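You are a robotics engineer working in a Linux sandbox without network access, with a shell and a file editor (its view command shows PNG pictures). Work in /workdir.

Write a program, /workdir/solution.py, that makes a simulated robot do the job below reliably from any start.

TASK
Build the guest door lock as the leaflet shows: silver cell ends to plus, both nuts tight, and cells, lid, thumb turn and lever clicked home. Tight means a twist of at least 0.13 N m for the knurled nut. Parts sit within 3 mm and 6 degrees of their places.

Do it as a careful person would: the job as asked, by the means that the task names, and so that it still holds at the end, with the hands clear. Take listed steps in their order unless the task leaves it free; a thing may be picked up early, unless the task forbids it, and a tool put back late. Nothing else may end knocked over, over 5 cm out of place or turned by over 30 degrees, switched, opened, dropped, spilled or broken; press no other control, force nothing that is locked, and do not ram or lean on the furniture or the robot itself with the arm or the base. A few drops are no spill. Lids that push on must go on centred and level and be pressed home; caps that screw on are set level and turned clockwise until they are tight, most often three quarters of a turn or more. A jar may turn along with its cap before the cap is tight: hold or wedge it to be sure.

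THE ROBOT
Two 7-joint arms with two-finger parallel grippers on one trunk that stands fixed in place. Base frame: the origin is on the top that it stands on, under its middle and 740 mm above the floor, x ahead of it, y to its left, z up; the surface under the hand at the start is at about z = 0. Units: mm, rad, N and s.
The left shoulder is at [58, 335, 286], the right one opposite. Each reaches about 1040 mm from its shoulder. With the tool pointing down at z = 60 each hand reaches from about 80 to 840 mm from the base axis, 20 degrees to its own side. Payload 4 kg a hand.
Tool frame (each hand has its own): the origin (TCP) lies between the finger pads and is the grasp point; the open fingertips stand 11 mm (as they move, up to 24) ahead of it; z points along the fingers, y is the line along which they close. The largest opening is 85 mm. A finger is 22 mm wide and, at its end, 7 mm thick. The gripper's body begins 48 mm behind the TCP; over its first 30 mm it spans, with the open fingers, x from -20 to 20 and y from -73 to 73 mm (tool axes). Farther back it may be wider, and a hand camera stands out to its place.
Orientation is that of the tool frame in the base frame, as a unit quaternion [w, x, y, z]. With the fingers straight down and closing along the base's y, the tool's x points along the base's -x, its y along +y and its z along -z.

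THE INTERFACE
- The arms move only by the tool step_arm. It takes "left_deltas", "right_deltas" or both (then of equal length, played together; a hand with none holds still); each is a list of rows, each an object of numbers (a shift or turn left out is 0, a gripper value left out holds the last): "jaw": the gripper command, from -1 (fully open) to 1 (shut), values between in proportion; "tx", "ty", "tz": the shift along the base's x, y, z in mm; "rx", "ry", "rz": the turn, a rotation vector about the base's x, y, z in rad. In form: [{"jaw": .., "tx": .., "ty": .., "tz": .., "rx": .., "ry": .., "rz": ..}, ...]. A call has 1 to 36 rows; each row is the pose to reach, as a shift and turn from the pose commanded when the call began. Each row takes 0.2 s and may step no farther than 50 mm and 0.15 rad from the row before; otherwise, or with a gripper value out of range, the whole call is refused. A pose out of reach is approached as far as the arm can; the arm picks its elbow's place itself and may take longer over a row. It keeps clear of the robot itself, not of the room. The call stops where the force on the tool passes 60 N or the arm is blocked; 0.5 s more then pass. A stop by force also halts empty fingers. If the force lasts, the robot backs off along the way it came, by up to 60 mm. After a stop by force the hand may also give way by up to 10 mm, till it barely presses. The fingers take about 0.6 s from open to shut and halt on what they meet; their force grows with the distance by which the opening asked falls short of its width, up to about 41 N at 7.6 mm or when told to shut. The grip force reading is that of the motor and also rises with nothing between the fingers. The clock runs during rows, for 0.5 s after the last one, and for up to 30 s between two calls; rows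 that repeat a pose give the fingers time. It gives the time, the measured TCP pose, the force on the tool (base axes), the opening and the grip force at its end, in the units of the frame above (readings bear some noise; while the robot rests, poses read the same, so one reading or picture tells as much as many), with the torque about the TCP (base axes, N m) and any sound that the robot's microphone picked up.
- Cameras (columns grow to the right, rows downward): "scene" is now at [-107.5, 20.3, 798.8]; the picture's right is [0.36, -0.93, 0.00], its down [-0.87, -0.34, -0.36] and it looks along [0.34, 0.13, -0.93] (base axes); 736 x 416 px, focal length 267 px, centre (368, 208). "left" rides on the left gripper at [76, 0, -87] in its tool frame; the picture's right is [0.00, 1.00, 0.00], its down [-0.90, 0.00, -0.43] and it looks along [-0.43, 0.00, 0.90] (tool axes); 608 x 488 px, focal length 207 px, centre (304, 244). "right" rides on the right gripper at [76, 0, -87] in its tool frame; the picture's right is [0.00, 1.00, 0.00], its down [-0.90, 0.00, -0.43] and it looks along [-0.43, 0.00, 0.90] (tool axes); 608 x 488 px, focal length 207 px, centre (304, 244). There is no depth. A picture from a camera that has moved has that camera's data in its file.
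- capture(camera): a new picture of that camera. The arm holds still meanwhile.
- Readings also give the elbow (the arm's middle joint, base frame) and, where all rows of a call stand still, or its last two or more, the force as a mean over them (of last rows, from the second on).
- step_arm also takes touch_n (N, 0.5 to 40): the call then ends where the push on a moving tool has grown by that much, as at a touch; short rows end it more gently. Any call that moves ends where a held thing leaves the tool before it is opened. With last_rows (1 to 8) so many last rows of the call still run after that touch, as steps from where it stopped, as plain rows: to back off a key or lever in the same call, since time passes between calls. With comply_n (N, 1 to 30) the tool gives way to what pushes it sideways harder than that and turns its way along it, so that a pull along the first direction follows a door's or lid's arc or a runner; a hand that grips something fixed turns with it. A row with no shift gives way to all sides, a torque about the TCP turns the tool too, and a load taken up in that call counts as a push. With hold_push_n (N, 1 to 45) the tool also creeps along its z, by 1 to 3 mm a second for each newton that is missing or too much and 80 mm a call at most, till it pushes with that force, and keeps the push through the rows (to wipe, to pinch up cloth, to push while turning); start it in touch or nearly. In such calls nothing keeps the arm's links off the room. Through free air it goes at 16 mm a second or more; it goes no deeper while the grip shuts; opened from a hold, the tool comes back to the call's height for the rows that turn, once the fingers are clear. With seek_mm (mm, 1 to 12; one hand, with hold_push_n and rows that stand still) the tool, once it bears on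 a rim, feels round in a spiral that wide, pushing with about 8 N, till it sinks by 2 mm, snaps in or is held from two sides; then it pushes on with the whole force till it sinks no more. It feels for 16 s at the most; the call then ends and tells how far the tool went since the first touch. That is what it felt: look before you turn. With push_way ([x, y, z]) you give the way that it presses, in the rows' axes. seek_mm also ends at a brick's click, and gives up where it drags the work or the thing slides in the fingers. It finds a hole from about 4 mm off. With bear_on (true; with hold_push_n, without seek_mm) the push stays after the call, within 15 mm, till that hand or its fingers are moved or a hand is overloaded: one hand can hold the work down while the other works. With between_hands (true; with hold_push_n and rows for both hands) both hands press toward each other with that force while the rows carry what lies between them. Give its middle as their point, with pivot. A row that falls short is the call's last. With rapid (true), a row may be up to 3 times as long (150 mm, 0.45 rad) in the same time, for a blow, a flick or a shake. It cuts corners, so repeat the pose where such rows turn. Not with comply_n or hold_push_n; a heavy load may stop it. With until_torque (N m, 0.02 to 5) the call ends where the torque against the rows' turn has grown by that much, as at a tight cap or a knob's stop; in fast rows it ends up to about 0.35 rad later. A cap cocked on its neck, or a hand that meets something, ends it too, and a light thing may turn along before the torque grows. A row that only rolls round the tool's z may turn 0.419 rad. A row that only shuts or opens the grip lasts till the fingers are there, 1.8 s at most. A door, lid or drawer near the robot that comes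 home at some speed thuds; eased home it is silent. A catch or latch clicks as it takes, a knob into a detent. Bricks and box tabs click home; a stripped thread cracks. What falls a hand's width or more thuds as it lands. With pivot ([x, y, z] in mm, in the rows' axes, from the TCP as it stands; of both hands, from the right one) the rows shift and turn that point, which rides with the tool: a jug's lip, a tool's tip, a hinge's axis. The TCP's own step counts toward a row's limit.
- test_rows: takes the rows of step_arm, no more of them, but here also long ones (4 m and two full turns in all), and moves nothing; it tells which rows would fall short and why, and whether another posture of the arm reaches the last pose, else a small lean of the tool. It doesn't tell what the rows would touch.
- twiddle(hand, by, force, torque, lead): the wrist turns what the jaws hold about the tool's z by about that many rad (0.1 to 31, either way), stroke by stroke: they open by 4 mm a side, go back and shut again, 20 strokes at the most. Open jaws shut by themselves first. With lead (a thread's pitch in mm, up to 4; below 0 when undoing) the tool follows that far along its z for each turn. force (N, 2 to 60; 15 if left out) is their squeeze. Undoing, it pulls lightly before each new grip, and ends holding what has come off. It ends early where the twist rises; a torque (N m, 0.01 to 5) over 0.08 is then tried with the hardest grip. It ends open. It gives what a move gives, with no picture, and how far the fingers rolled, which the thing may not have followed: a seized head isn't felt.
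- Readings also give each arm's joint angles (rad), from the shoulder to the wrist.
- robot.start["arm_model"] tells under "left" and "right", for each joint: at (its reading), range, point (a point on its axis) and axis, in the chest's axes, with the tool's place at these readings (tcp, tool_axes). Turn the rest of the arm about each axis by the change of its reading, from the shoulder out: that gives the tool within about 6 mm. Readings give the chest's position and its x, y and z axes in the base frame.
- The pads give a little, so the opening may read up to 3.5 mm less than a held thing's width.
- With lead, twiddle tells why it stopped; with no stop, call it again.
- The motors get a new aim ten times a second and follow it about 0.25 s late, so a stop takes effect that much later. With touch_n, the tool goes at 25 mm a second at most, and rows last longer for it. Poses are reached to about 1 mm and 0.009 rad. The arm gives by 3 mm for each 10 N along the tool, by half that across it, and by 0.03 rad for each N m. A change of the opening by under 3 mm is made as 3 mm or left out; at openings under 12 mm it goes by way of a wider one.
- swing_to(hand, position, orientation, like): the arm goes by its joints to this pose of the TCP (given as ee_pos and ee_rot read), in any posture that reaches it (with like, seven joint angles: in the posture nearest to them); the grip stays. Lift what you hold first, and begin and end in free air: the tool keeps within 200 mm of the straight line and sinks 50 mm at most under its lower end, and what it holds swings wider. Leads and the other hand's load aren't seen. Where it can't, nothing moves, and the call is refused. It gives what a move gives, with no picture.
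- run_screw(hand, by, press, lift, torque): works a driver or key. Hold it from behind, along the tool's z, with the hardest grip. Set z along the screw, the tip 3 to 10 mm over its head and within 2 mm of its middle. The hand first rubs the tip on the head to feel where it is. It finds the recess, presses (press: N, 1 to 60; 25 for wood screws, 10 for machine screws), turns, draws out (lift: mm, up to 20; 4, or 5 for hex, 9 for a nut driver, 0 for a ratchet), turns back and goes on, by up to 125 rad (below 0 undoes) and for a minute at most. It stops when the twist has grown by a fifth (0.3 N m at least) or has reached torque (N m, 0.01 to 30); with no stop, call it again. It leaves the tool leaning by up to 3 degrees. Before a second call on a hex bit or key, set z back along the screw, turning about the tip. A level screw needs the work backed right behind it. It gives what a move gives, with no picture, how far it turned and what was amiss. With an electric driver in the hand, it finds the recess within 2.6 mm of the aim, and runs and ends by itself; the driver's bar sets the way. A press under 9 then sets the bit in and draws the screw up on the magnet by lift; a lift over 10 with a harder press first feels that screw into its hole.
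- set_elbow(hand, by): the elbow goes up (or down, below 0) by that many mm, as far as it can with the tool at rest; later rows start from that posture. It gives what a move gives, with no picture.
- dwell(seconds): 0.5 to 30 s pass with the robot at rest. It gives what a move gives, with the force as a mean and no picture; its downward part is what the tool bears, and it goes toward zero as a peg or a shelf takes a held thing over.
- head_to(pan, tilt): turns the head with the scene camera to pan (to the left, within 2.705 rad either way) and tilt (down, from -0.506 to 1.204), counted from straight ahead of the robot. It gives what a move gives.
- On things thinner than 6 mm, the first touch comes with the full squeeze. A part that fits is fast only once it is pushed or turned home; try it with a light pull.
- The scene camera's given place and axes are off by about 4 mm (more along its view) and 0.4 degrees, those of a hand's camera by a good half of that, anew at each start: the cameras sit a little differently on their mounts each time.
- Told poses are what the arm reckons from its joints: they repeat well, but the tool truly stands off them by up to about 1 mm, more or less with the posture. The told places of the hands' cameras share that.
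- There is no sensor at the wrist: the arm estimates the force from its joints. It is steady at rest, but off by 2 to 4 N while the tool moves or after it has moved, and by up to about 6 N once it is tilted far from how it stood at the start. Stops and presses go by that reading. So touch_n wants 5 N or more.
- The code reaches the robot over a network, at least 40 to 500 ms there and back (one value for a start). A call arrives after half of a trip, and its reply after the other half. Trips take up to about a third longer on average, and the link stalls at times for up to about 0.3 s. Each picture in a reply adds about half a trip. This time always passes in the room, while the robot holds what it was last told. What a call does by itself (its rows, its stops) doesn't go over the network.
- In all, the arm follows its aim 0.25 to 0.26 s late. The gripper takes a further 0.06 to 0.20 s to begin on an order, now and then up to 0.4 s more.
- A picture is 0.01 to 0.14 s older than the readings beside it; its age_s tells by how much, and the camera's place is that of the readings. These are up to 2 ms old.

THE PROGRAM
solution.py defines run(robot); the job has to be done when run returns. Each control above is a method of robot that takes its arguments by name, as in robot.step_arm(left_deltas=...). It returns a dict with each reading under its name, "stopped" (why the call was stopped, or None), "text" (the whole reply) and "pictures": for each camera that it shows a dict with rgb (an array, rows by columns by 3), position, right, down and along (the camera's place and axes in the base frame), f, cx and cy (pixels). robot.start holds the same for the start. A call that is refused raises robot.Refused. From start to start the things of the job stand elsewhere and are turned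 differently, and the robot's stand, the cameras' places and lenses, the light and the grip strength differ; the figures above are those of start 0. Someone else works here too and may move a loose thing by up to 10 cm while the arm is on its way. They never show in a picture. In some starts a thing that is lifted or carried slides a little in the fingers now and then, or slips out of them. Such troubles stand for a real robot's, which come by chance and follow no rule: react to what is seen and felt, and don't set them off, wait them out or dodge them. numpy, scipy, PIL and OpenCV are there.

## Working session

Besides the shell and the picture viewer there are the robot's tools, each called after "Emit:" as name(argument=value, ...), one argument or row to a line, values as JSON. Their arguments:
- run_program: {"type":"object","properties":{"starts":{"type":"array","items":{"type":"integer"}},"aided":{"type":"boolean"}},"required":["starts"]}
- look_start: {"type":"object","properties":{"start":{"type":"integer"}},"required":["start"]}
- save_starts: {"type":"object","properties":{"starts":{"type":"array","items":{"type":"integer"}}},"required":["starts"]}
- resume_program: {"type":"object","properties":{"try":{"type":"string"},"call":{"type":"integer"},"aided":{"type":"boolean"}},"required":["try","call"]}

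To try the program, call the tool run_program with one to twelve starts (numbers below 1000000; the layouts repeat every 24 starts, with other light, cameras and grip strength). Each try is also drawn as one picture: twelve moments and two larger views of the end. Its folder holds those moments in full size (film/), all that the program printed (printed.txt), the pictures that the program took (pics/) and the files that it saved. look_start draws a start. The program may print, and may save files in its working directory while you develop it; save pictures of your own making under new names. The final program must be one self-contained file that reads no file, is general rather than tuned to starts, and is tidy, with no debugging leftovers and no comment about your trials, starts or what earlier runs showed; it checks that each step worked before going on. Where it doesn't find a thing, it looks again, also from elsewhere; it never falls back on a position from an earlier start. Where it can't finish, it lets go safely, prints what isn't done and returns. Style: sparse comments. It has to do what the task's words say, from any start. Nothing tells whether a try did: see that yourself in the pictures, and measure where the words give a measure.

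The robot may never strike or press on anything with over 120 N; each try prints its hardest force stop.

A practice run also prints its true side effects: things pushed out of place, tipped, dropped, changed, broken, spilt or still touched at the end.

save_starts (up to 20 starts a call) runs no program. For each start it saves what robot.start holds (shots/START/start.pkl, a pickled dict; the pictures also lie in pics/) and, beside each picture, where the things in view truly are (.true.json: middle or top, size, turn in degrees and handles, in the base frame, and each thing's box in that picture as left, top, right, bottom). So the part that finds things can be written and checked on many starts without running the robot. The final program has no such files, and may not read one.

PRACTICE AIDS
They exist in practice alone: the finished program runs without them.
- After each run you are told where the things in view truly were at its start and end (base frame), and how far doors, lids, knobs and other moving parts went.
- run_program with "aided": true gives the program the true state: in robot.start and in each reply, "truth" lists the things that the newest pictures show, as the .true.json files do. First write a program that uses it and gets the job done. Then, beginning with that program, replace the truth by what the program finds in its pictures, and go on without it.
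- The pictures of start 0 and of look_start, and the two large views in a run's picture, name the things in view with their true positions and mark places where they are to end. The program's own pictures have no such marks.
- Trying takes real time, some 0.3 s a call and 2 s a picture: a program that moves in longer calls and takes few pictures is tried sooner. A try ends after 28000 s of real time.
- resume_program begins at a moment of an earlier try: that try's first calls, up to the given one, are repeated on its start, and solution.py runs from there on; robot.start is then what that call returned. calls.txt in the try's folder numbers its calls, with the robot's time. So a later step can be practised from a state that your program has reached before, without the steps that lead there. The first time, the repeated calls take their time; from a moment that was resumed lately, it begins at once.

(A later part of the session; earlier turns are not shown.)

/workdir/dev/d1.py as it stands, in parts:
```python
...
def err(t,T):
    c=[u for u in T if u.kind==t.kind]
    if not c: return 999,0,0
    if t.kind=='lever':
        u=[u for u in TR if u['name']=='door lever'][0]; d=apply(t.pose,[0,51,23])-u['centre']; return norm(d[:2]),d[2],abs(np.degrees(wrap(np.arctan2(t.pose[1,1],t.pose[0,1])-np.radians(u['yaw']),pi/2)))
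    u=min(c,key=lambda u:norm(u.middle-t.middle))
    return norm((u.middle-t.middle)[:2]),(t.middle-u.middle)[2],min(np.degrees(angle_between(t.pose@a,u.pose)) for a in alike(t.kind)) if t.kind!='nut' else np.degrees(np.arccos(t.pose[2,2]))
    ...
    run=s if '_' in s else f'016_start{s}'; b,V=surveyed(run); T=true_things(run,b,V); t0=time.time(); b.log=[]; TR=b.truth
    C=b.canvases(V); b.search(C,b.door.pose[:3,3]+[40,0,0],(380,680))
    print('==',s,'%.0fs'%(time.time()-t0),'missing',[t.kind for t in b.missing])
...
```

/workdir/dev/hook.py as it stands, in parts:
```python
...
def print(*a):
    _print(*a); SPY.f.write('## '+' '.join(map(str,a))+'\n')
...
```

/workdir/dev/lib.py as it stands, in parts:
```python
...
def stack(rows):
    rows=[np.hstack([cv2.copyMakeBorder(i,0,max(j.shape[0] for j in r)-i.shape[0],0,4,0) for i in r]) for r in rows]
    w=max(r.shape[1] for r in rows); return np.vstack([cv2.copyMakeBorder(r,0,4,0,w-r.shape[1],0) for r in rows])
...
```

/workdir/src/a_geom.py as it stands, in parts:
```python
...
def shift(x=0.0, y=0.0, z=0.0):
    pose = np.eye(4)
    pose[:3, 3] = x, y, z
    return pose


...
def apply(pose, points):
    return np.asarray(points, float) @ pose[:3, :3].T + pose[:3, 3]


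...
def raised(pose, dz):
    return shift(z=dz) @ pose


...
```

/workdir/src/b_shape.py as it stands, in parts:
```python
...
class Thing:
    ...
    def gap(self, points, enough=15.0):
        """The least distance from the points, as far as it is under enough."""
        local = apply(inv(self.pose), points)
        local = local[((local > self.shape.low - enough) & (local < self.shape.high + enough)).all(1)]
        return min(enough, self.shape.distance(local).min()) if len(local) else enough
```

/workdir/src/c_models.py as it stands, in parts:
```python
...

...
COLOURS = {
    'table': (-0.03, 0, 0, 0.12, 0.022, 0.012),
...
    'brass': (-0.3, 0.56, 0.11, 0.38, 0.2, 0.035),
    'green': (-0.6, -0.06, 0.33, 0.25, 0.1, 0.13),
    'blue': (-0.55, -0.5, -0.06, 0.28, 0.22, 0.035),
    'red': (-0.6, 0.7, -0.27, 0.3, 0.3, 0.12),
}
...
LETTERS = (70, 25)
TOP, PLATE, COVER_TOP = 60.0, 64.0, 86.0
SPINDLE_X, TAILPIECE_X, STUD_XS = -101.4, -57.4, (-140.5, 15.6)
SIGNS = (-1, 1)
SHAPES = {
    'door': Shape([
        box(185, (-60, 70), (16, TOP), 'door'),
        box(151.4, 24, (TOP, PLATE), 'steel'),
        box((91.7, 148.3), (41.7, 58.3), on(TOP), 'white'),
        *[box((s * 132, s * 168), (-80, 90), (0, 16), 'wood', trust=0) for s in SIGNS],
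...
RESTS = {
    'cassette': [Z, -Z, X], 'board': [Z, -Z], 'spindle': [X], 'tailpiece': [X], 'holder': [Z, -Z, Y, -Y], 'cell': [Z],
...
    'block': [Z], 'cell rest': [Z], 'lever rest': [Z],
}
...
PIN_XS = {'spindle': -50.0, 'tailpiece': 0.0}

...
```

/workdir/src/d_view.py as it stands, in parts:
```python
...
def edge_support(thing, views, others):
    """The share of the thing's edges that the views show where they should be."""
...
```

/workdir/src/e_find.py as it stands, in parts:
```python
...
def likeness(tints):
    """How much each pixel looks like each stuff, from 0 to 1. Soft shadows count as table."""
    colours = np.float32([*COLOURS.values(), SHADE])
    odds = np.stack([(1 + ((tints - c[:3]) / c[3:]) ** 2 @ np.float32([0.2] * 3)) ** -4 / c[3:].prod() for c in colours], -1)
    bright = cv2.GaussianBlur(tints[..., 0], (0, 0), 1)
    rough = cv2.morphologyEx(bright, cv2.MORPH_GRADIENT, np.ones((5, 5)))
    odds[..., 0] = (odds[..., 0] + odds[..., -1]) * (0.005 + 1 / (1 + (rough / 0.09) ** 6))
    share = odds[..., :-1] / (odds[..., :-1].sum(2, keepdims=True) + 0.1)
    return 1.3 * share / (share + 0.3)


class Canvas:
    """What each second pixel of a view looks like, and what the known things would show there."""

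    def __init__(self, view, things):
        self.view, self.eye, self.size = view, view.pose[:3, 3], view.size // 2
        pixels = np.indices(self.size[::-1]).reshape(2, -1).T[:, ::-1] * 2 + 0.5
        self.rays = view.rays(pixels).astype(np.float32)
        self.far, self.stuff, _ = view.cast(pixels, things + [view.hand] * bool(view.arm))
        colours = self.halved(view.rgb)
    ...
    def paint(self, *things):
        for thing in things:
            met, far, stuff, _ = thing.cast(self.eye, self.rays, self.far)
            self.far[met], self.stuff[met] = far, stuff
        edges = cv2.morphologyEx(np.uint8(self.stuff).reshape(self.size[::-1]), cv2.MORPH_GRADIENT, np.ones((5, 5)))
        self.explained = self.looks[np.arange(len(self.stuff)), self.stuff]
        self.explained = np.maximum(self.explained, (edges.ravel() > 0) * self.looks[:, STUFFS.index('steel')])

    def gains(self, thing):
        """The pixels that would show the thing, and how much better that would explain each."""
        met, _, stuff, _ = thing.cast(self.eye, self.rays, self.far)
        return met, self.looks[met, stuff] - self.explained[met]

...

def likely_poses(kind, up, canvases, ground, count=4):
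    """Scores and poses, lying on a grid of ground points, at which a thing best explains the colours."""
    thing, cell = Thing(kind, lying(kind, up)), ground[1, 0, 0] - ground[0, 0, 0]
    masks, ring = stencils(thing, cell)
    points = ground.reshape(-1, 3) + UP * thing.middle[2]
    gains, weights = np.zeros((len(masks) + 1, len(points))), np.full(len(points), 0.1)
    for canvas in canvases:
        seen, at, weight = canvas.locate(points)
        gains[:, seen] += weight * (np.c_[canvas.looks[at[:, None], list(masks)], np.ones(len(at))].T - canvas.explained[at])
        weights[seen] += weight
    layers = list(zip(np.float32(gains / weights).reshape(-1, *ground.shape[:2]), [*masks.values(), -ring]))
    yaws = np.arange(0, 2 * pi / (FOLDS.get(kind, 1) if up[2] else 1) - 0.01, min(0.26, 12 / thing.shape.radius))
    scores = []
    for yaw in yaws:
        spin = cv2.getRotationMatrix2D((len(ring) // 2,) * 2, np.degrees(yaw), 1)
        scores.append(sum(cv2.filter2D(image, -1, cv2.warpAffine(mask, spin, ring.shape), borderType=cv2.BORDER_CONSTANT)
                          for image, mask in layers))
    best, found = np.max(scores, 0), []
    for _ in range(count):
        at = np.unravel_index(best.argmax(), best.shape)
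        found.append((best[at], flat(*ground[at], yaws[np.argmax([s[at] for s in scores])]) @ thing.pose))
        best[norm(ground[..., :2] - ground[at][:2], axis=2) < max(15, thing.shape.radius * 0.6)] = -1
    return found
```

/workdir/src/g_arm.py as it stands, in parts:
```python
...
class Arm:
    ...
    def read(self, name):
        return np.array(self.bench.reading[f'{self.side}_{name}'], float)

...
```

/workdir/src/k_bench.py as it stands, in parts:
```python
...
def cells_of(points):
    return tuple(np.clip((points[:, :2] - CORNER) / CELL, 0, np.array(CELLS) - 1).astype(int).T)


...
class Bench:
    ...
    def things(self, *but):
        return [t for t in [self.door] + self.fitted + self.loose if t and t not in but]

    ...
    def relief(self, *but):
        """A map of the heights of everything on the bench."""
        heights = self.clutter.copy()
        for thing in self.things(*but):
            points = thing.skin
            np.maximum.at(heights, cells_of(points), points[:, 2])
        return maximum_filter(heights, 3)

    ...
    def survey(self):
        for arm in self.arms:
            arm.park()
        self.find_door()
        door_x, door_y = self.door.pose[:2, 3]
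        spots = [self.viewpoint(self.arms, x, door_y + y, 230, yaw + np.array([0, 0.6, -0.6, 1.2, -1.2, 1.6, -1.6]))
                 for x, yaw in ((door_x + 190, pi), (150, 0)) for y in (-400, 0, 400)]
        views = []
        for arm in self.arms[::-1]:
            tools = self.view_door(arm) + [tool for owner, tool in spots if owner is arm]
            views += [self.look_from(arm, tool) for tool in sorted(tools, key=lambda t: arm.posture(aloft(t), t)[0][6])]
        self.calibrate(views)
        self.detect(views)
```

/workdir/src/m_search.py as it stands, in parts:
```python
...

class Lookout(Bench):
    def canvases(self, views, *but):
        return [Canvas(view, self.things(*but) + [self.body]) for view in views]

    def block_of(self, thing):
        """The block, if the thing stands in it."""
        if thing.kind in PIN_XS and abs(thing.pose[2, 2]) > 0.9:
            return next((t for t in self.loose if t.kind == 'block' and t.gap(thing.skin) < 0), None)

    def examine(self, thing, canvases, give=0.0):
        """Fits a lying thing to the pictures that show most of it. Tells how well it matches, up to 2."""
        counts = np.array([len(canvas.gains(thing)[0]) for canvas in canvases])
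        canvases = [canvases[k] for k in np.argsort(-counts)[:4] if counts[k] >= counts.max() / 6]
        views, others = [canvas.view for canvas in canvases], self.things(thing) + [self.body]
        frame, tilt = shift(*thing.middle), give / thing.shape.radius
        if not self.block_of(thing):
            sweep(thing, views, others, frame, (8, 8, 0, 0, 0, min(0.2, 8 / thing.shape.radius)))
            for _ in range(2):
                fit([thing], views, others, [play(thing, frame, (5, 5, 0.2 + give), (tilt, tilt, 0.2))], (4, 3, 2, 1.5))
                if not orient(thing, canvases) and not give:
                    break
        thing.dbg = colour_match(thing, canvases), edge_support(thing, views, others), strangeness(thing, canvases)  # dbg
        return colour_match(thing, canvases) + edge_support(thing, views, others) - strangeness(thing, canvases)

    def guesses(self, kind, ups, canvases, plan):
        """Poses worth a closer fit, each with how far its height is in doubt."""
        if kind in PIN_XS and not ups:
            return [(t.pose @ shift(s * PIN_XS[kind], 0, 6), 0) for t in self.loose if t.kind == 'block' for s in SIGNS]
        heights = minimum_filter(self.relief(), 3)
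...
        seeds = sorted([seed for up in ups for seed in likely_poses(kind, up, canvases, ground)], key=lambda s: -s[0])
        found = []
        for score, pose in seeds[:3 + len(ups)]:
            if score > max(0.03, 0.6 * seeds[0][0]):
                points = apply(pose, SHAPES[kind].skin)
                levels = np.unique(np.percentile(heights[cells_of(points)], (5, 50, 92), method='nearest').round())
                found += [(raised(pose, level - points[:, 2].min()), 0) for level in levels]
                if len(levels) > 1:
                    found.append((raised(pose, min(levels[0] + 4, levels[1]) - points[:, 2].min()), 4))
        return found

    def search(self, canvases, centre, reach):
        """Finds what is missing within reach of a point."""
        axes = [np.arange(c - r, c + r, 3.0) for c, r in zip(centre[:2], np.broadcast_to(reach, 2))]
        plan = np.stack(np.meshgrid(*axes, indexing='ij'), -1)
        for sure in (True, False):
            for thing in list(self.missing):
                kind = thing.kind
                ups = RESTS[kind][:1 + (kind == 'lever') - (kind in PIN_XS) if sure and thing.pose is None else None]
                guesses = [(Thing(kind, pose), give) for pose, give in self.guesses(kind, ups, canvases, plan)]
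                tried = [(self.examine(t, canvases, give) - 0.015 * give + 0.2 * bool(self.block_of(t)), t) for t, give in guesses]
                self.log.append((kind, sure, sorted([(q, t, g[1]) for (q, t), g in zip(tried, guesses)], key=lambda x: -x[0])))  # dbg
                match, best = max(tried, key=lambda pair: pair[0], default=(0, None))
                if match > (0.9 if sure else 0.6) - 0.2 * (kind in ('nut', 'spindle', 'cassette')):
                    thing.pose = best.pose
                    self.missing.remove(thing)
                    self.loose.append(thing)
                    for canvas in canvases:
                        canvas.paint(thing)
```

```bash
cd /workdir; python3 - <<'EOF'
s=open('src/c_models.py').read()
a=s.index("# Each stuff's brightness"); b=s.index("TOP, PLATE")
s=s[:a]+'''# Brightness, redness and greenness against the table, and how much these vary.
COLOURS = {
    'table': (-0.03, 0, 0, 0.12, 0.022, 0.012),
    'door': (-0.45, 0.55, -0.06, 0.3, 0.17, 0.02),
    'wood': (-0.3, 0.58, 0.035, 0.3, 0.14, 0.025),
    'brass': (-0.3, 0.56, 0.11, 0.38, 0.2, 0.035),
    'green': (-0.6, -0.06, 0.33, 0.25, 0.1, 0.13),
    'blue': (-0.55, -0.5, -0.06, 0.28, 0.22, 0.035),
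    'red': (-0.6, 0.7, -0.27, 0.3, 0.3, 0.12),
}
SHADE, NEUTRAL = (-0.25, 0.02, 0, 0.2, 0.03, 0.014), (-0.5, 0.08, 0, 0.7, 0.07, 0.022)
# Neutral stuffs go by their brightness: from, to.
GREYS = {'steel': (-1, 2), 'grey': (-1.7, -0.05), 'black': (-3, -0.55), 'white': (0, 2)}
STUFFS = [*COLOURS, *GREYS]
LETTERS = (70, 25)
'''+s[b:]
s=s.replace("'lever': [X + Y / 37, Y / 37 - X, -Z]","'lever': [X - Y / 37, -X - Y / 37, -Z]")
a=s.index("KIT = "); b=s.index("PIN_XS = ")
s=s[:a]+"KIT = [*RESTS, 'cell', 'cell', 'cell', 'nut']\n"+s[b:]
open('src/c_models.py','w').write(s)
s=open('src/e_find.py').read()
a=s.index("    colours = np.float32([*COLOURS"); b=s.index("class Canvas")
s=s[:a]+'''    odds = [(1 + ((tints - c[:3]) / c[3:]) ** 2 @ np.float32([0.2] * 3)) ** -4 / c[3:].prod()
            for c in np.float32([*COLOURS.values(), NEUTRAL, SHADE])]
    bright = tints[..., 0]
    rough = cv2.morphologyEx(cv2.GaussianBlur(bright, (0, 0), 1), cv2.MORPH_GRADIENT, np.ones((5, 5)))
    odds[0] = (odds[0] + odds.pop()) * (0.003 + 1 / (1 + (rough / 0.09) ** 6))
    *shares, neutral = odds / (sum(odds) + 0.1)
    shares += [neutral * np.clip(0.5 + 4 * np.minimum(bright - lo, hi - bright), 0, 1) for lo, hi in GREYS.values()]
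    return 2 - 2 / (1 + np.dstack(shares))


'''+s[b:]
s=s.replace("odds[0] = (odds[0] + odds.pop()) *","shade = odds.pop()\n    odds[0] = (odds[0] + shade) *")
s=s.replace("def likely_poses(kind, up, canvases, ground, count=4):","def likely_poses(kind, up, canvases, ground, count):")
open('src/e_find.py','w').write(s)
s=open('src/m_search.py').read()
a=s.index("    def guesses(self")
s=s[:a]+'''    def guesses(self, kind, ups, canvases, plan):
        """Poses worth a closer fit, each with how far its height is in doubt."""
        heights = minimum_filter(self.relief(), 3)
        ground = np.dstack([plan, minimum_filter(heights, 3)[cells_of(plan.reshape(-1, 2))].reshape(plan.shape[:2])])
        count, found = 2 + 2 * sum(t.kind == kind for t in self.missing), []
        seeds = sorted([s for up in ups for s in likely_poses(kind, up, canvases, ground, count)], key=lambda s: -s[0])
        for score, pose in seeds[:count + len(ups)]:
            if score > max(0.0, 0.4 * seeds[0][0]):
                points = apply(pose, SHAPES[kind].skin)
                levels = np.unique(np.percentile(heights[cells_of(points)], (5, 50, 95), method='nearest').round())
                found += [(raised(pose, level - points[:, 2].min()), 0) for level in levels]
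                if len(levels) > 1:
                    found.append((raised(pose, min(levels[0] + 4, levels[1]) - points[:, 2].min()), 4))
        return found

    def sightings(self, thing, canvases, plan, fresh):
        """Where a missing thing seems to be, as (match, thing). While fresh, things lie as they were laid out."""
        kind, found = thing.kind, []
        if kind in PIN_XS:
            pins = [Thing(kind, t.pose @ shift(s * PIN_XS[kind], 0, 6)) for t in self.loose if t.kind == 'block' for s in SIGNS]
            found = [(3 * edge_support(t, [c.view for c in best_of(t, canvases)], self.things()), t) for t in pins]
            for q, t in found: t.dbg = 0, q / 3, 0  # dbg
            if fresh:
                return found
        for pose, give in self.guesses(kind, RESTS[kind][:1 + (kind == 'lever') if fresh else None], canvases, plan):
            guess = Thing(kind, pose)
            found.append((self.examine(guess, canvases, give) - 0.015 * give, guess))
        return found

    def search(self, canvases, centre, reach, least, fresh=False):
        """Finds what is missing within reach of a point. What explains most is taken first."""
        axes = [np.arange(c - r, c + r, 3.0) for c, r in zip(centre[:2], np.broadcast_to(reach, 2))]
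        plan, taken = np.stack(np.meshgrid(*axes, indexing='ij'), -1), True
        while taken:
            pool, taken, waiting = [], [], set()
            for thing in {t.kind: t for t in self.missing}.values():
                found = sorted(self.sightings(thing, canvases, plan, fresh), key=lambda pair: -pair[0])
                self.log.append((thing.kind, fresh, [(q, t, 0) for q, t in found]))  # dbg
                pool += [t for k, (match, t) in enumerate(found) if match > least
                         and all(norm(t.middle - u.middle) > t.shape.radius * 0.6 for _, u in found[:k])]
            for guess in sorted(pool, key=lambda t: -sum(c.gains(t)[1].sum() * norm(c.eye - t.middle) ** 2 for c in best_of(t, canvases)[:1])):
                thing = next((t for t in self.missing if t.kind == guess.kind), None)
                if thing is None or guess.kind in waiting:
                    continue
                if any(t.gap(guess.skin) < 3 for t in taken):
                    waiting.add(guess.kind)
                    continue
                thing.pose = guess.pose
                thing.dbg = guess.dbg  # dbg
                self.missing.remove(thing)
                self.loose.append(thing)
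                taken.append(thing)
            for canvas in canvases:
                canvas.paint(*taken)
'''
s=s.replace("""        counts = np.array([len(canvas.gains(thing)[0]) for canvas in canvases])
        canvases = [canvases[k] for k in np.argsort(-counts)[:4] if counts[k] >= counts.max() / 6]
""","        canvases = best_of(thing, canvases)\n")
s=s.replace("class Lookout(Bench):",'''def best_of(thing, canvases):
    """The pictures that show most of a thing."""
    counts = np.array([len(canvas.gains(thing)[0]) for canvas in canvases])
    return [canvases[k] for k in np.argsort(-counts)[:4] if counts[k] >= counts.max() / 6]


class Lookout(Bench):''')
s=s.replace("sum(c.gains(t)[1].sum() * norm(c.eye - t.middle) ** 2 for c in best_of(t, canvases)[:1])","sum(c.gains(t)[1].sum() for c in canvases)")
open('src/m_search.py','w').write(s)
s=open('src/k_bench.py').read()
s=s.replace("for y in (-400, 0, 400)]","for y in (-460, -230, 230, 460)]")
open('src/k_bench.py','w').write(s)
s=open('dev/d1.py').read()
a=s.index("    C=b.canvases(V)")
s=s[:a]+'''    C=b.canvases(V); b.search(C,b.door.pose[:3,3]+[40,0,0],(380,680),.7,True)
    print('==',s,'%.0fs'%(time.time()-t0),'missing',[t.kind for t in b.missing],'rounds',len(b.log))
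    for t in b.loose:
        e=err(t,T); q=t.dbg[0]+t.dbg[1]-t.dbg[2]
        if e[0]>2.5+3*(t.kind=='cell rest') or abs(e[1])>2 or e[2]>7 or (q<.8 and t.kind not in PIN_XS) or os.environ.get('ALL'): print('  %-10s q%.2f (%.2f %.2f %.2f) err %.1f %.1f %.0f'%(t.kind,q,*t.dbg,*e))
    for k in {t.kind for t in b.missing}: print('  ?',k,['q%.2f (%.2f %.2f %.2f) e%.0f'%(q,*t.dbg,err(t,T)[0]) for q,t,g in [l for l in b.log if l[0]==k][-1][2][:3]])
    F=sorted([(round(q,2),k,round(err(t,T)[0])) for k,l,tr in b.log for q,t,g in tr if all(norm(t.middle-u.middle)>u.shape.radius*.7+10 for u in T)])[::-1]; print('  false',[(float(a),b,c) for a,b,c in F[:3]])
    pickle.dump([(t.kind,t.pose) for t in b.loose],open(f'/tmp/found_{s}.pkl','wb'))
'''
open('dev/d1.py','w').write(s)
EOF
cd dev; export OMP_NUM_THREADS=1 OPENBLAS_NUM_THREADS=1; python3 d1.py 24 25 26 27 28 29 > /tmp/o1 & python3 /workdir/dev/d1.py 30 31 32 33 34 35 > /tmp/o2; wait; cat /tmp/o1 /tmp/o2
```

```text
== 24 18s missing [] rounds 18
  lid        q1.12 (0.76 0.38 0.03) err 7.1 0.8 1
  nut        q0.74 (0.61 0.36 0.23) err 1.3 -0.0 0
  false [(0.52, 'thumb turn', 162), (0.52, 'cell', 887), (0.46, 'thumb turn', 273)]
== 25 20s missing ['cassette', 'cell'] rounds 21
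  cell rest  q1.00 (0.80 0.40 0.20) err 749.6 -0.7 71
  lid        q1.13 (0.82 0.42 0.10) err 13.9 0.3 180
  lever rest q0.95 (0.69 0.29 0.02) err 747.9 0.7 109
  ? cell ['q0.57 (0.75 0.27 0.44) e824', 'q0.15 (0.66 0.14 0.65) e858', 'q-0.03 (0.94 0.03 1.00) e936']
  ? cassette ['q0.70 (0.64 0.33 0.27) e0']
  false [(0.57, 'cell', 824), (0.57, 'cell', 824), (0.57, 'cell', 824)]
== 26 24s missing [] rounds 20
  lid        q0.91 (0.82 0.31 0.21) err 11.5 0.6 2
  false [(0.62, 'cell', 677), (0.53, 'nut', 186), (0.53, 'nut', 186)]
== 27 26s missing ['lid'] rounds 23
  lever      q0.86 (0.74 0.49 0.37) err 0.6 -6.5 20
  ? lid ['q0.68 (0.64 0.33 0.29) e20', 'q0.16 (0.35 0.11 0.29) e44']
  false [(0.62, 'thumb turn', 416), (0.61, 'thumb turn', 420), (0.54, 'nut', 453)]
== 28 23s missing [] rounds 22
  lid        q0.92 (0.77 0.31 0.15) err 7.2 0.3 0
  false [(0.57, 'nut', 250), (0.56, 'nut', 208), (0.55, 'cell', 858)]
== 29 18s missing ['cell', 'nut'] rounds 22
  ? cell ['q0.51 (0.67 0.30 0.47) e1042', 'q0.45 (0.62 0.34 0.51) e1092', 'q0.19 (0.52 0.20 0.53) e188']
  ? nut ['q0.28 (0.23 0.38 0.32) e17', 'q0.06 (0.16 0.19 0.28) e192', 'q0.03 (0.16 0.22 0.34) e202']
  false [(0.54, 'cell', 1081), (0.51, 'cell', 1042), (0.51, 'cell', 1042)]
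== 30 29s missing [] rounds 20
  lever      q0.74 (0.76 0.36 0.38) err 5.1 -4.1 6
  nut        q0.84 (0.71 0.37 0.24) err 781.0 0.3 0
  false [(0.73, 'thumb turn', 269), (0.6, 'cell', 830), (0.6, 'cell', 830)]
== 31 22s missing ['nut'] rounds 20
  ? nut ['q0.56 (0.51 0.35 0.29) e258', 'q0.19 (0.48 0.26 0.55) e553', 'q0.00 (0.40 0.13 0.54) e282']
  false [(0.59, 'cell', 959), (0.57, 'cell', 939), (0.56, 'nut', 258)]
== 32 21s missing ['nut'] rounds 20
  ? nut ['q0.53 (0.77 0.42 0.66) e241', 'q0.48 (0.74 0.39 0.66) e271', 'q0.35 (0.59 0.31 0.56) e575']
  false [(0.56, 'nut', 539), (0.55, 'cell', 839), (0.53, 'nut', 241)]
== 33 19s missing [] rounds 19
  false [(0.53, 'cell', 949), (0.43, 'cell', 1012), (0.37, 'nut', 559)]
== 34 22s missing ['lid'] rounds 23
  lever      q0.89 (0.69 0.45 0.25) err 1.9 1.6 9
  ? lid ['q0.51 (0.45 0.28 0.23) e24']
  false [(0.6, 'cell', 827), (0.48, 'nut', 304), (0.48, 'nut', 304)]
== 35 18s missing [] rounds 20
  false [(0.62, 'cell', 680), (0.62, 'cell', 680), (0.62, 'cell', 680)]
```

```bash
cd /workdir; ls; wc -l src/*.py dev/*.py; cat dev/build.sh
```

```text
__pycache__
dev
old
pics
runs
shots
solution.py
src
start0
   72 src/a_geom.py
  147 src/b_shape.py
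   24 src/c2_grip.py
  116 src/c_models.py
  184 src/d_view.py
  136 src/e_find.py
  197 src/g_arm.py
  145 src/h_plan.py
  173 src/k_bench.py
  105 src/m_search.py
  194 src/p_job.py
   36 dev/aid.py
   31 dev/ba.py
   33 dev/base.py
   21 dev/d1.py
   37 dev/det.py
   37 dev/hook.py
   13 dev/lay.py
    5 dev/leaf.py
   93 dev/lib.py
   13 dev/offline.py
   34 dev/show.py
   43 dev/state.py
    2 dev/t1.py
   14 dev/t2.py
   44 dev/t_survey.py
    4 dev/t_up.py
 1953 total
#!/bin/bash
# build.sh [trial.py] -> dev build ; build.sh final -> clean build
cd /workdir
if [ "$1" = final ]; then cat src/*.py | grep -v '# dbg$' > solution.py; else cat src/*.py "$@" dev/hook.py > solution.py; fi
python3 -m py_compile solution.py && wc -l solution.py
```

```bash
cd /workdir; cat src/a_geom.py src/b_shape.py src/c_models.py src/c2_grip.py
```

```text
"""Builds the guest door lock. Lengths are in mm; poses are 4 x 4 matrices in the base frame."""
import functools
import itertools
from collections import namedtuple
from types import SimpleNamespace

import cv2
import numpy as np
from numpy import pi, radians
from numpy.linalg import inv, norm
from scipy.ndimage import distance_transform_edt, maximum_filter, minimum_filter, uniform_filter1d
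from scipy.spatial.distance import cdist
from scipy.spatial.transform import Rotation

# ---------------------------------------------------------------- geometry

UP = np.array([0.0, 0.0, 1.0])


def turn(x=0.0, y=0.0, z=0.0):
    pose = np.eye(4)
    pose[:3, :3] = cv2.Rodrigues(np.array([x, y, z], float))[0]
    return pose


def shift(x=0.0, y=0.0, z=0.0):
    pose = np.eye(4)
    pose[:3, 3] = x, y, z
    return pose


def flat(x, y, z, yaw):
    return shift(x, y, z) @ turn(z=yaw)


def apply(pose, points):
    return np.asarray(points, float) @ pose[:3, :3].T + pose[:3, 3]


def rotvec(pose):
    return Rotation.from_matrix(pose[:3, :3]).as_rotvec()


def twist(step):
    return shift(*step[:3]) @ turn(*step[3:])


def untwist(pose):
    return np.r_[pose[:3, 3], rotvec(pose)]


def yaw_of(pose):
    return np.arctan2(pose[1, 0], pose[0, 0])


def wrap(angle, period=2 * pi):
    return (angle + period / 2) % period - period / 2


def unit(v):
    return v / (norm(v) + 1e-12)


def raised(pose, dz):
    return shift(z=dz) @ pose


def angle_between(a, b):
    return norm(rotvec(a @ inv(b)))


DOWN = turn(y=pi)

# ---------------------------------------------------------------- shapes

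# A box, or with an axis a cylinder. Its edges count in a fit with the weight "trust".
Solid = namedtuple('Solid', 'lo hi stuff axis trust')


def box(x, y, z, stuff, axis=None, trust=1.0):
    """A span is (from, to) or a half width."""
    spans = np.array([s if np.ndim(s) else (-s, s) for s in (x, y, z)], float)
    return Solid(spans.min(1), spans.max(1), stuff, axis, trust)


def post(x, y, radius, z, stuff, trust=1.0):
    return box((x - radius, x + radius), (y - radius, y + radius), z, stuff, 2, trust)


def on(z):
    """The span of a mark on a face at height z."""
    return z, z + 0.05


class Shape:
    def __init__(self, solids, spacing=1.5):
        self.solids = solids
        self.spacing = spacing
        self.lo = np.array([s.lo for s in solids])
        self.hi = np.array([s.hi for s in solids])
        self.stuff = np.array([STUFFS.index(s.stuff) for s in solids])
        self.bulky = (self.hi - self.lo).min(1) > 0.1
        self.low, self.high = self.lo.min(0), self.hi.max(0)
        self.middle, self.radius = (self.low + self.high) / 2, norm(self.high - self.low) / 2

    def cast(self, eye, rays):
        """For unit rays from the eye: how far they go, and the solid and face they meet."""
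        best, met = np.full(len(rays), np.inf), np.zeros(len(rays), int)
        faces = np.zeros(len(rays), int)
        rays = np.where(np.abs(rays) < 1e-9, 1e-9, rays)
        for i, s in enumerate(self.solids):
            a, b = (s.lo - eye) / rays, (s.hi - eye) / rays
            enter, leave = np.minimum(a, b), np.maximum(a, b).min(1)
            face, enter = enter.argmax(1), enter.max(1)
            if s.axis is not None:
                across = [k for k in range(3) if k != s.axis]
                start, way = (eye - (s.lo + s.hi) / 2)[across], rays[:, across]
                radius = (s.hi - s.lo)[across].mean() / 2 - 0.01
                a, b = (way ** 2).sum(1), way @ start
                gap = b * b - a * (start @ start - radius ** 2)
                root = np.sqrt(np.maximum(gap, 0))
                face = np.where((-b - root) / a > enter, 3, face)
                enter = np.maximum(enter, (-b - root) / a)
                leave = np.where(gap > 0, np.minimum(leave, (root - b) / a), -np.inf)
            hit = (enter < leave) & (enter > 0) & (enter < best)
            best[hit], met[hit], faces[hit] = enter[hit], i, face[hit]
        return best, met, faces

    def edges(self, eye):
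        """Points on the edges and outlines, with their directions, solids and edge numbers."""
        found = []
        for i, s in enumerate(self.solids):
            if not s.trust:
                continue
            size, unit = s.hi - s.lo, np.eye(3)
            ends = [(1,) if size[k] < 0.1 else (0, 1) for k in range(3)]
            lines = []
            if s.axis is None:
                for k in range(3):
                    u, v = (k + 1) % 3, (k + 2) % 3
                    lines += [(k, a * unit[u] + b * unit[v]) for a in ends[u] for b in ends[v]]
            else:
                k, u, v = s.axis, (s.axis + 1) % 3, (s.axis + 2) % 3
                angles = np.linspace(0, 2 * pi, max(12, int(pi * size[u] / self.spacing)), False)
                cos, sin = np.cos(angles)[:, None], np.sin(angles)[:, None]
                ring = (1 + cos) / 2 * unit[u] + (1 + sin) / 2 * unit[v]
                found += [(s.lo + (ring + a * unit[k]) * size, cos * unit[v] - sin * unit[u], i)
                          for a in ends[k]]
                off = eye - (s.lo + s.hi) / 2
                spread = np.arccos(min(1.0, size[u] / 2 / (np.hypot(off[u], off[v]) + 1e-9)))
                for a in np.arctan2(off[v], off[u]) + np.array([-spread, spread]):
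                    lines.append((k, (1 + np.cos(a)) / 2 * unit[u] + (1 + np.sin(a)) / 2 * unit[v]))
            for k, corner in lines:
                if size[k] > 2.5:
                    count = int(np.clip(size[k] / self.spacing, 2, 50))
                    along = np.linspace(1, size[k] - 1, count)[:, None] * unit[k]
                    found.append((s.lo + corner * size + along, np.tile(unit[k], (count, 1)), i))
        counts = [len(f[0]) for f in found]
        return (np.vstack([f[0] for f in found]), np.vstack([f[1] for f in found]),
                np.repeat([f[2] for f in found], counts), np.repeat(np.arange(len(found)), counts))

    def skin(self):
        """Points on the surface, closer together on small solids."""
        found = []
        for s in itertools.compress(self.solids, self.bulky):
            half = (s.hi - s.lo) / 2
            spacing = np.clip(np.median(half) / 2.2, 3, 10)
            grid = np.meshgrid(*[np.linspace(-1, 1, int(2 * h / spacing) + 2) for h in half])
            points = np.stack(grid, -1).reshape(-1, 3)
            points = points[np.abs(points).max(1) == 1]
            if s.axis is not None:
                across = [k for k in range(3) if k != s.axis]
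                points[:, across] /= np.maximum(norm(points[:, across], axis=1), 1)[:, None]
            found.append(s.lo + (1 + points) * half)
        points = np.vstack(found)
        return points[self.distance(points) > -0.3]

    def distance(self, points):
        """How far the points are from the shape; below 0 inside it."""
        best = np.full(len(points), np.inf)
        for s in itertools.compress(self.solids, self.bulky):
            off, half = np.abs(points - (s.lo + s.hi) / 2), (s.hi - s.lo) / 2
            if s.axis is None:
                out = off - half
            else:
                u, v = (s.axis + 1) % 3, (s.axis + 2) % 3
                out = np.c_[np.hypot(off[:, u], off[:, v]) - half[u], off[:, s.axis] - half[s.axis]]
            best = np.minimum(best, norm(np.maximum(out, 0), axis=1) + np.minimum(out.max(1), 0))
        return best


class Thing:
    def __init__(self, kind, pose, shape=None):
        self.kind, self.pose, self.shape = kind, pose, shape or SHAPES[kind]

    @property
    def middle(self):
        return apply(self.pose, self.shape.middle)

    @property
    def skin(self):
        return apply(self.pose, self.shape.skin)

    def cast(self, eye, rays, limits):
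        """The rays that meet the thing within their limits, how far they go, and the stuff and face they meet."""
        off, back = self.middle - eye, inv(self.pose)
        near = np.flatnonzero(off @ off - (rays @ off) ** 2 < self.shape.radius ** 2)
        if not len(near):
            return near, near, near, near
        far, met, face = self.shape.cast(apply(back, eye), rays[near] @ back[:3, :3].T)
        hit = far < limits[near]
        return near[hit], far[hit], self.shape.stuff[met[hit]], face[hit]

    def gap(self, points, enough=15.0):
        """The least distance from the points, as far as it is under enough."""
        local = apply(inv(self.pose), points)
        local = local[((local > self.shape.low - enough) & (local < self.shape.high + enough)).all(1)]
        return min(enough, self.shape.distance(local).min()) if len(local) else enough

# ---------------------------------------------------------------- the kit
# Each thing's origin lies under its middle. The door's x runs towards the cells, its y towards its label.

# Brightness, redness and greenness against the table, and how much these vary.
COLOURS = {
    'table': (-0.03, 0, 0, 0.12, 0.022, 0.012),
    'door': (-0.45, 0.55, -0.06, 0.3, 0.17, 0.02),
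    'wood': (-0.3, 0.58, 0.035, 0.3, 0.14, 0.025),
    'brass': (-0.3, 0.56, 0.11, 0.38, 0.2, 0.035),
    'green': (-0.6, -0.06, 0.33, 0.25, 0.1, 0.13),
    'blue': (-0.55, -0.5, -0.06, 0.28, 0.22, 0.035),
    'red': (-0.6, 0.7, -0.27, 0.3, 0.3, 0.12),
}
SHADE, NEUTRAL = (-0.25, 0.02, 0, 0.2, 0.03, 0.014), (-0.5, 0.08, 0, 0.7, 0.07, 0.022)
# Neutral stuffs go by their brightness: from, to.
GREYS = {'steel': (-1, 2), 'grey': (-1.7, -0.05), 'black': (-3, -0.55), 'white': (0, 2)}
STUFFS = [*COLOURS, *GREYS]
LETTERS = (70, 25)
TOP, PLATE, COVER_TOP = 60.0, 64.0, 86.0
SPINDLE_X, TAILPIECE_X, STUD_XS = -101.4, -57.4, (-140.5, 15.6)
SIGNS = (-1, 1)
SHAPES = {
    'door': Shape([
        box(185, (-60, 70), (16, TOP), 'door'),
        box(151.4, 24, (TOP, PLATE), 'steel'),
        box((91.7, 148.3), (41.7, 58.3), on(TOP), 'white'),
        *[box((s * 132, s * 168), (-80, 90), (0, 16), 'wood', trust=0) for s in SIGNS],
        box((-113, -89), (-68, -60), (30, 46), 'brass', trust=0),
        box((SPINDLE_X - 24, SPINDLE_X + 24), 24, (PLATE, 68), 'steel', trust=0),
        *[box((48, 138), (s * 22.5, s * 24), (PLATE, 67.5), 'steel', trust=0) for s in SIGNS],
        *[post(x, y, 3.45, (PLATE, 68), 'brass') for x, y in ((-36.4, 14), (-36.4, -14), (-4.4, 7), (-4.4, -14))],
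        *[post(x, y, 1.5, (68, 73), 'brass', 0) for x, y in ((-36.4, -14), (-4.4, 7))],
        *[post(x, 0, 3.9, (PLATE, 83.3), 'steel') for x in STUD_XS],
        *[post(x, 0, 2.3, (83.3, 95), 'steel', 0.3) for x in STUD_XS],
    ]),
    'cassette': Shape([
        box(20, 20, (0, 12), 'grey'),
        post(0, 0, 13, (12, 14), 'brass'),
        box(5.7, 5.7, on(14), 'black', trust=0.2),
    ]),
    'board': Shape([
        box(22, 21, (0, 1.5), 'green'),
        box(8.9, 9.8, (1.5, 12.6), 'steel'),
        box((-6, 11.6), (14.4, 18.8), (1.5, 5), 'white'),
        *[box((x - 3, x + 3), (y - 2.5, y + 2.5), (1.5, 2.6), 'black', trust=0.7)
          for x, y in ((-17, 10), (-17, 0), (0, -16), (15, -8))],
    ]),
    'block': Shape([box(75, 20, (0, 26), 'wood')]),
    'spindle': Shape([box(4, 4, (0, 70), 'steel')]),
    'tailpiece': Shape([box(3, 3, (0, 56), 'brass')]),
    'holder': Shape([
        box((-53.5, 58.5), 22, (0, 2.4), 'black'),
        *[box((2.5 + s * 54.2, 2.5 + s * 56), 22, (2.4, 13.6), 'black') for s in SIGNS],
        *[box((-51.7, 56.7), (s * 19.8, s * 22), (2.4, 11.4), 'black') for s in SIGNS],
        box((1.5, 3.5), 19.8, (2.4, 13.4), 'black', trust=0.5),
        box((-51.7, 56.7), 3, (2.4, 10.2), 'black', trust=0.5),
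        box((-58.5, -53.5), 6, (0, 6.5), 'red'),
    ]),
    'cell': Shape([
        box((-25, 12), 7, (0, 14), 'blue', 0),
        box((12, 25), 7, (0, 14), 'steel', 0),
    ]),
    'cell rest': Shape([box(66, 20, (0, 9), 'wood')]),
    'cover': Shape([
        box(91.5, 28, (0, 26), 'brass'),
        *[post(x, 0, radius, on(26), 'black') for x, radius in ((-76.7, 2.7), (-38.4, 6.9), (5.6, 5.4), (79.3, 2.9))],
    ]),
    'nut': Shape([
        post(0, 0, 8.9, (0, 11.5), 'steel'),
        post(0, 0, 7.6, (11.5, 13.3), 'steel', 0.3),
    ], spacing=0.8),
    'lid': Shape([box(62.7, 27.8, (0, 26), 'grey')]),
    'thumb turn': Shape([
        post(0, 0, 11.8, (0, 6), 'brass'),
        box(17, 6.1, (6, 20.8), 'brass'),
        box(15.8, 4.8, (20.8, 22), 'brass', trust=0.3),
    ]),
    'lever': Shape([
        post(0, 0, 12.8, (0, 44.6), 'brass'),
        box(9.8, (5, 113), (35, 42.4), 'brass'),
        box(6.3, (5, 115), (32.2, 44.7), 'brass'),
    ]),
    'lever rest': Shape([
        box(20, 67, (0, 8), 'wood'),
        box(12, (53.5, 66.5), (8, 40), 'wood'),
        box(3, (-49.5, -43.5), (8, 20), 'steel'),
    ]),
}
FOLDS = {'cassette': 4, 'spindle': 4, 'tailpiece': 4, 'nut': 12, 'thumb turn': 2, 'block': 2, 'cell rest': 2}
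# Which of its own directions a thing can have up as it lies. The first is how it is laid out.
X, Y, Z = np.eye(3)
RESTS = {
    'cassette': [Z, -Z, X], 'board': [Z, -Z], 'spindle': [X], 'tailpiece': [X], 'holder': [Z, -Z, Y, -Y], 'cell': [Z],
    'cover': [Z, -Z, Y, -Y], 'nut': [Z, -Z, X], 'lid': [Z, -Z, Y, -Y], 'thumb turn': [Z, -Z], 'lever': [X - Y / 37, -X - Y / 37, -Z],
    'block': [Z], 'cell rest': [Z], 'lever rest': [Z],
}
KIT = [*RESTS, 'cell', 'cell', 'cell', 'nut']
PIN_XS = {'spindle': -50.0, 'tailpiece': 0.0}


def alike(kind):
    """The turns that leave a thing looking the same."""
    count = FOLDS.get(kind, 1)
    turns = [turn(z=2 * pi * k / count) for k in range(count)]
    if kind in PIN_XS:
        turns += [shift(z=SHAPES[kind].high[2]) @ turn(x=pi) @ same for same in turns]
    return turns


def lying(kind, up):
    """The pose of a thing that lies on z = 0 with its middle over the origin."""
    shape = SHAPES[kind]
    axis = np.cross(up, UP)
    pose = turn(*(unit(axis) if axis.any() else X) * np.arccos(unit(up)[2])) @ shift(*-shape.middle)
    return raised(pose, -apply(pose, shape.skin)[:, 2].min())


def tip_reach(opening):
    """How far the fingertips stand ahead of the TCP."""
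    return float(np.interp(opening, [0, 8, 21, 42, 64, 85], [24.4, 24.7, 24.5, 22.6, 18.3, 11.2]))


@functools.cache
def gripper(opening):
    half, tip = opening / 2, tip_reach(opening)
    solids = [box(20, 42, (-103, -48), 'black', trust=0),
              box((-55, -20), 18, (-125, -85), 'black', trust=0),
              box((60, 99), 18, (-135, -88), 'black', trust=0),
              box((-45, 85), 50, (-178, -133), 'white', trust=0),
              post(0, 0, 40, (-135, -100), 'black', 0),
              post(0, 0, 46, (-310, -178), 'white', 0)]
    for s in SIGNS:
        solids += [box(11, (s * half, s * (half + 6.7)), (tip - 37.5, tip), 'black'),
                   box(9, (s * (half + 6), s * (half + 13)), (tip - 40, tip - 6), 'black', trust=0),
                   box(14.5, (s * (half + 1), s * (half + 20)), (tip - 50, tip - 36), 'black', trust=0),
                   box(14.5, (s * (half + 10), s * (half + 35)), (tip - 62, tip - 44), 'black', trust=0),
                   box(19.5, (s * (half / 2 + 1), s * (half / 2 + 47)), (-62, tip - 56), 'black', trust=0),
                   box(19.5, (s * 10, s * 72), (-90, -55), 'black', trust=0)]
    return Shape(solids)
```

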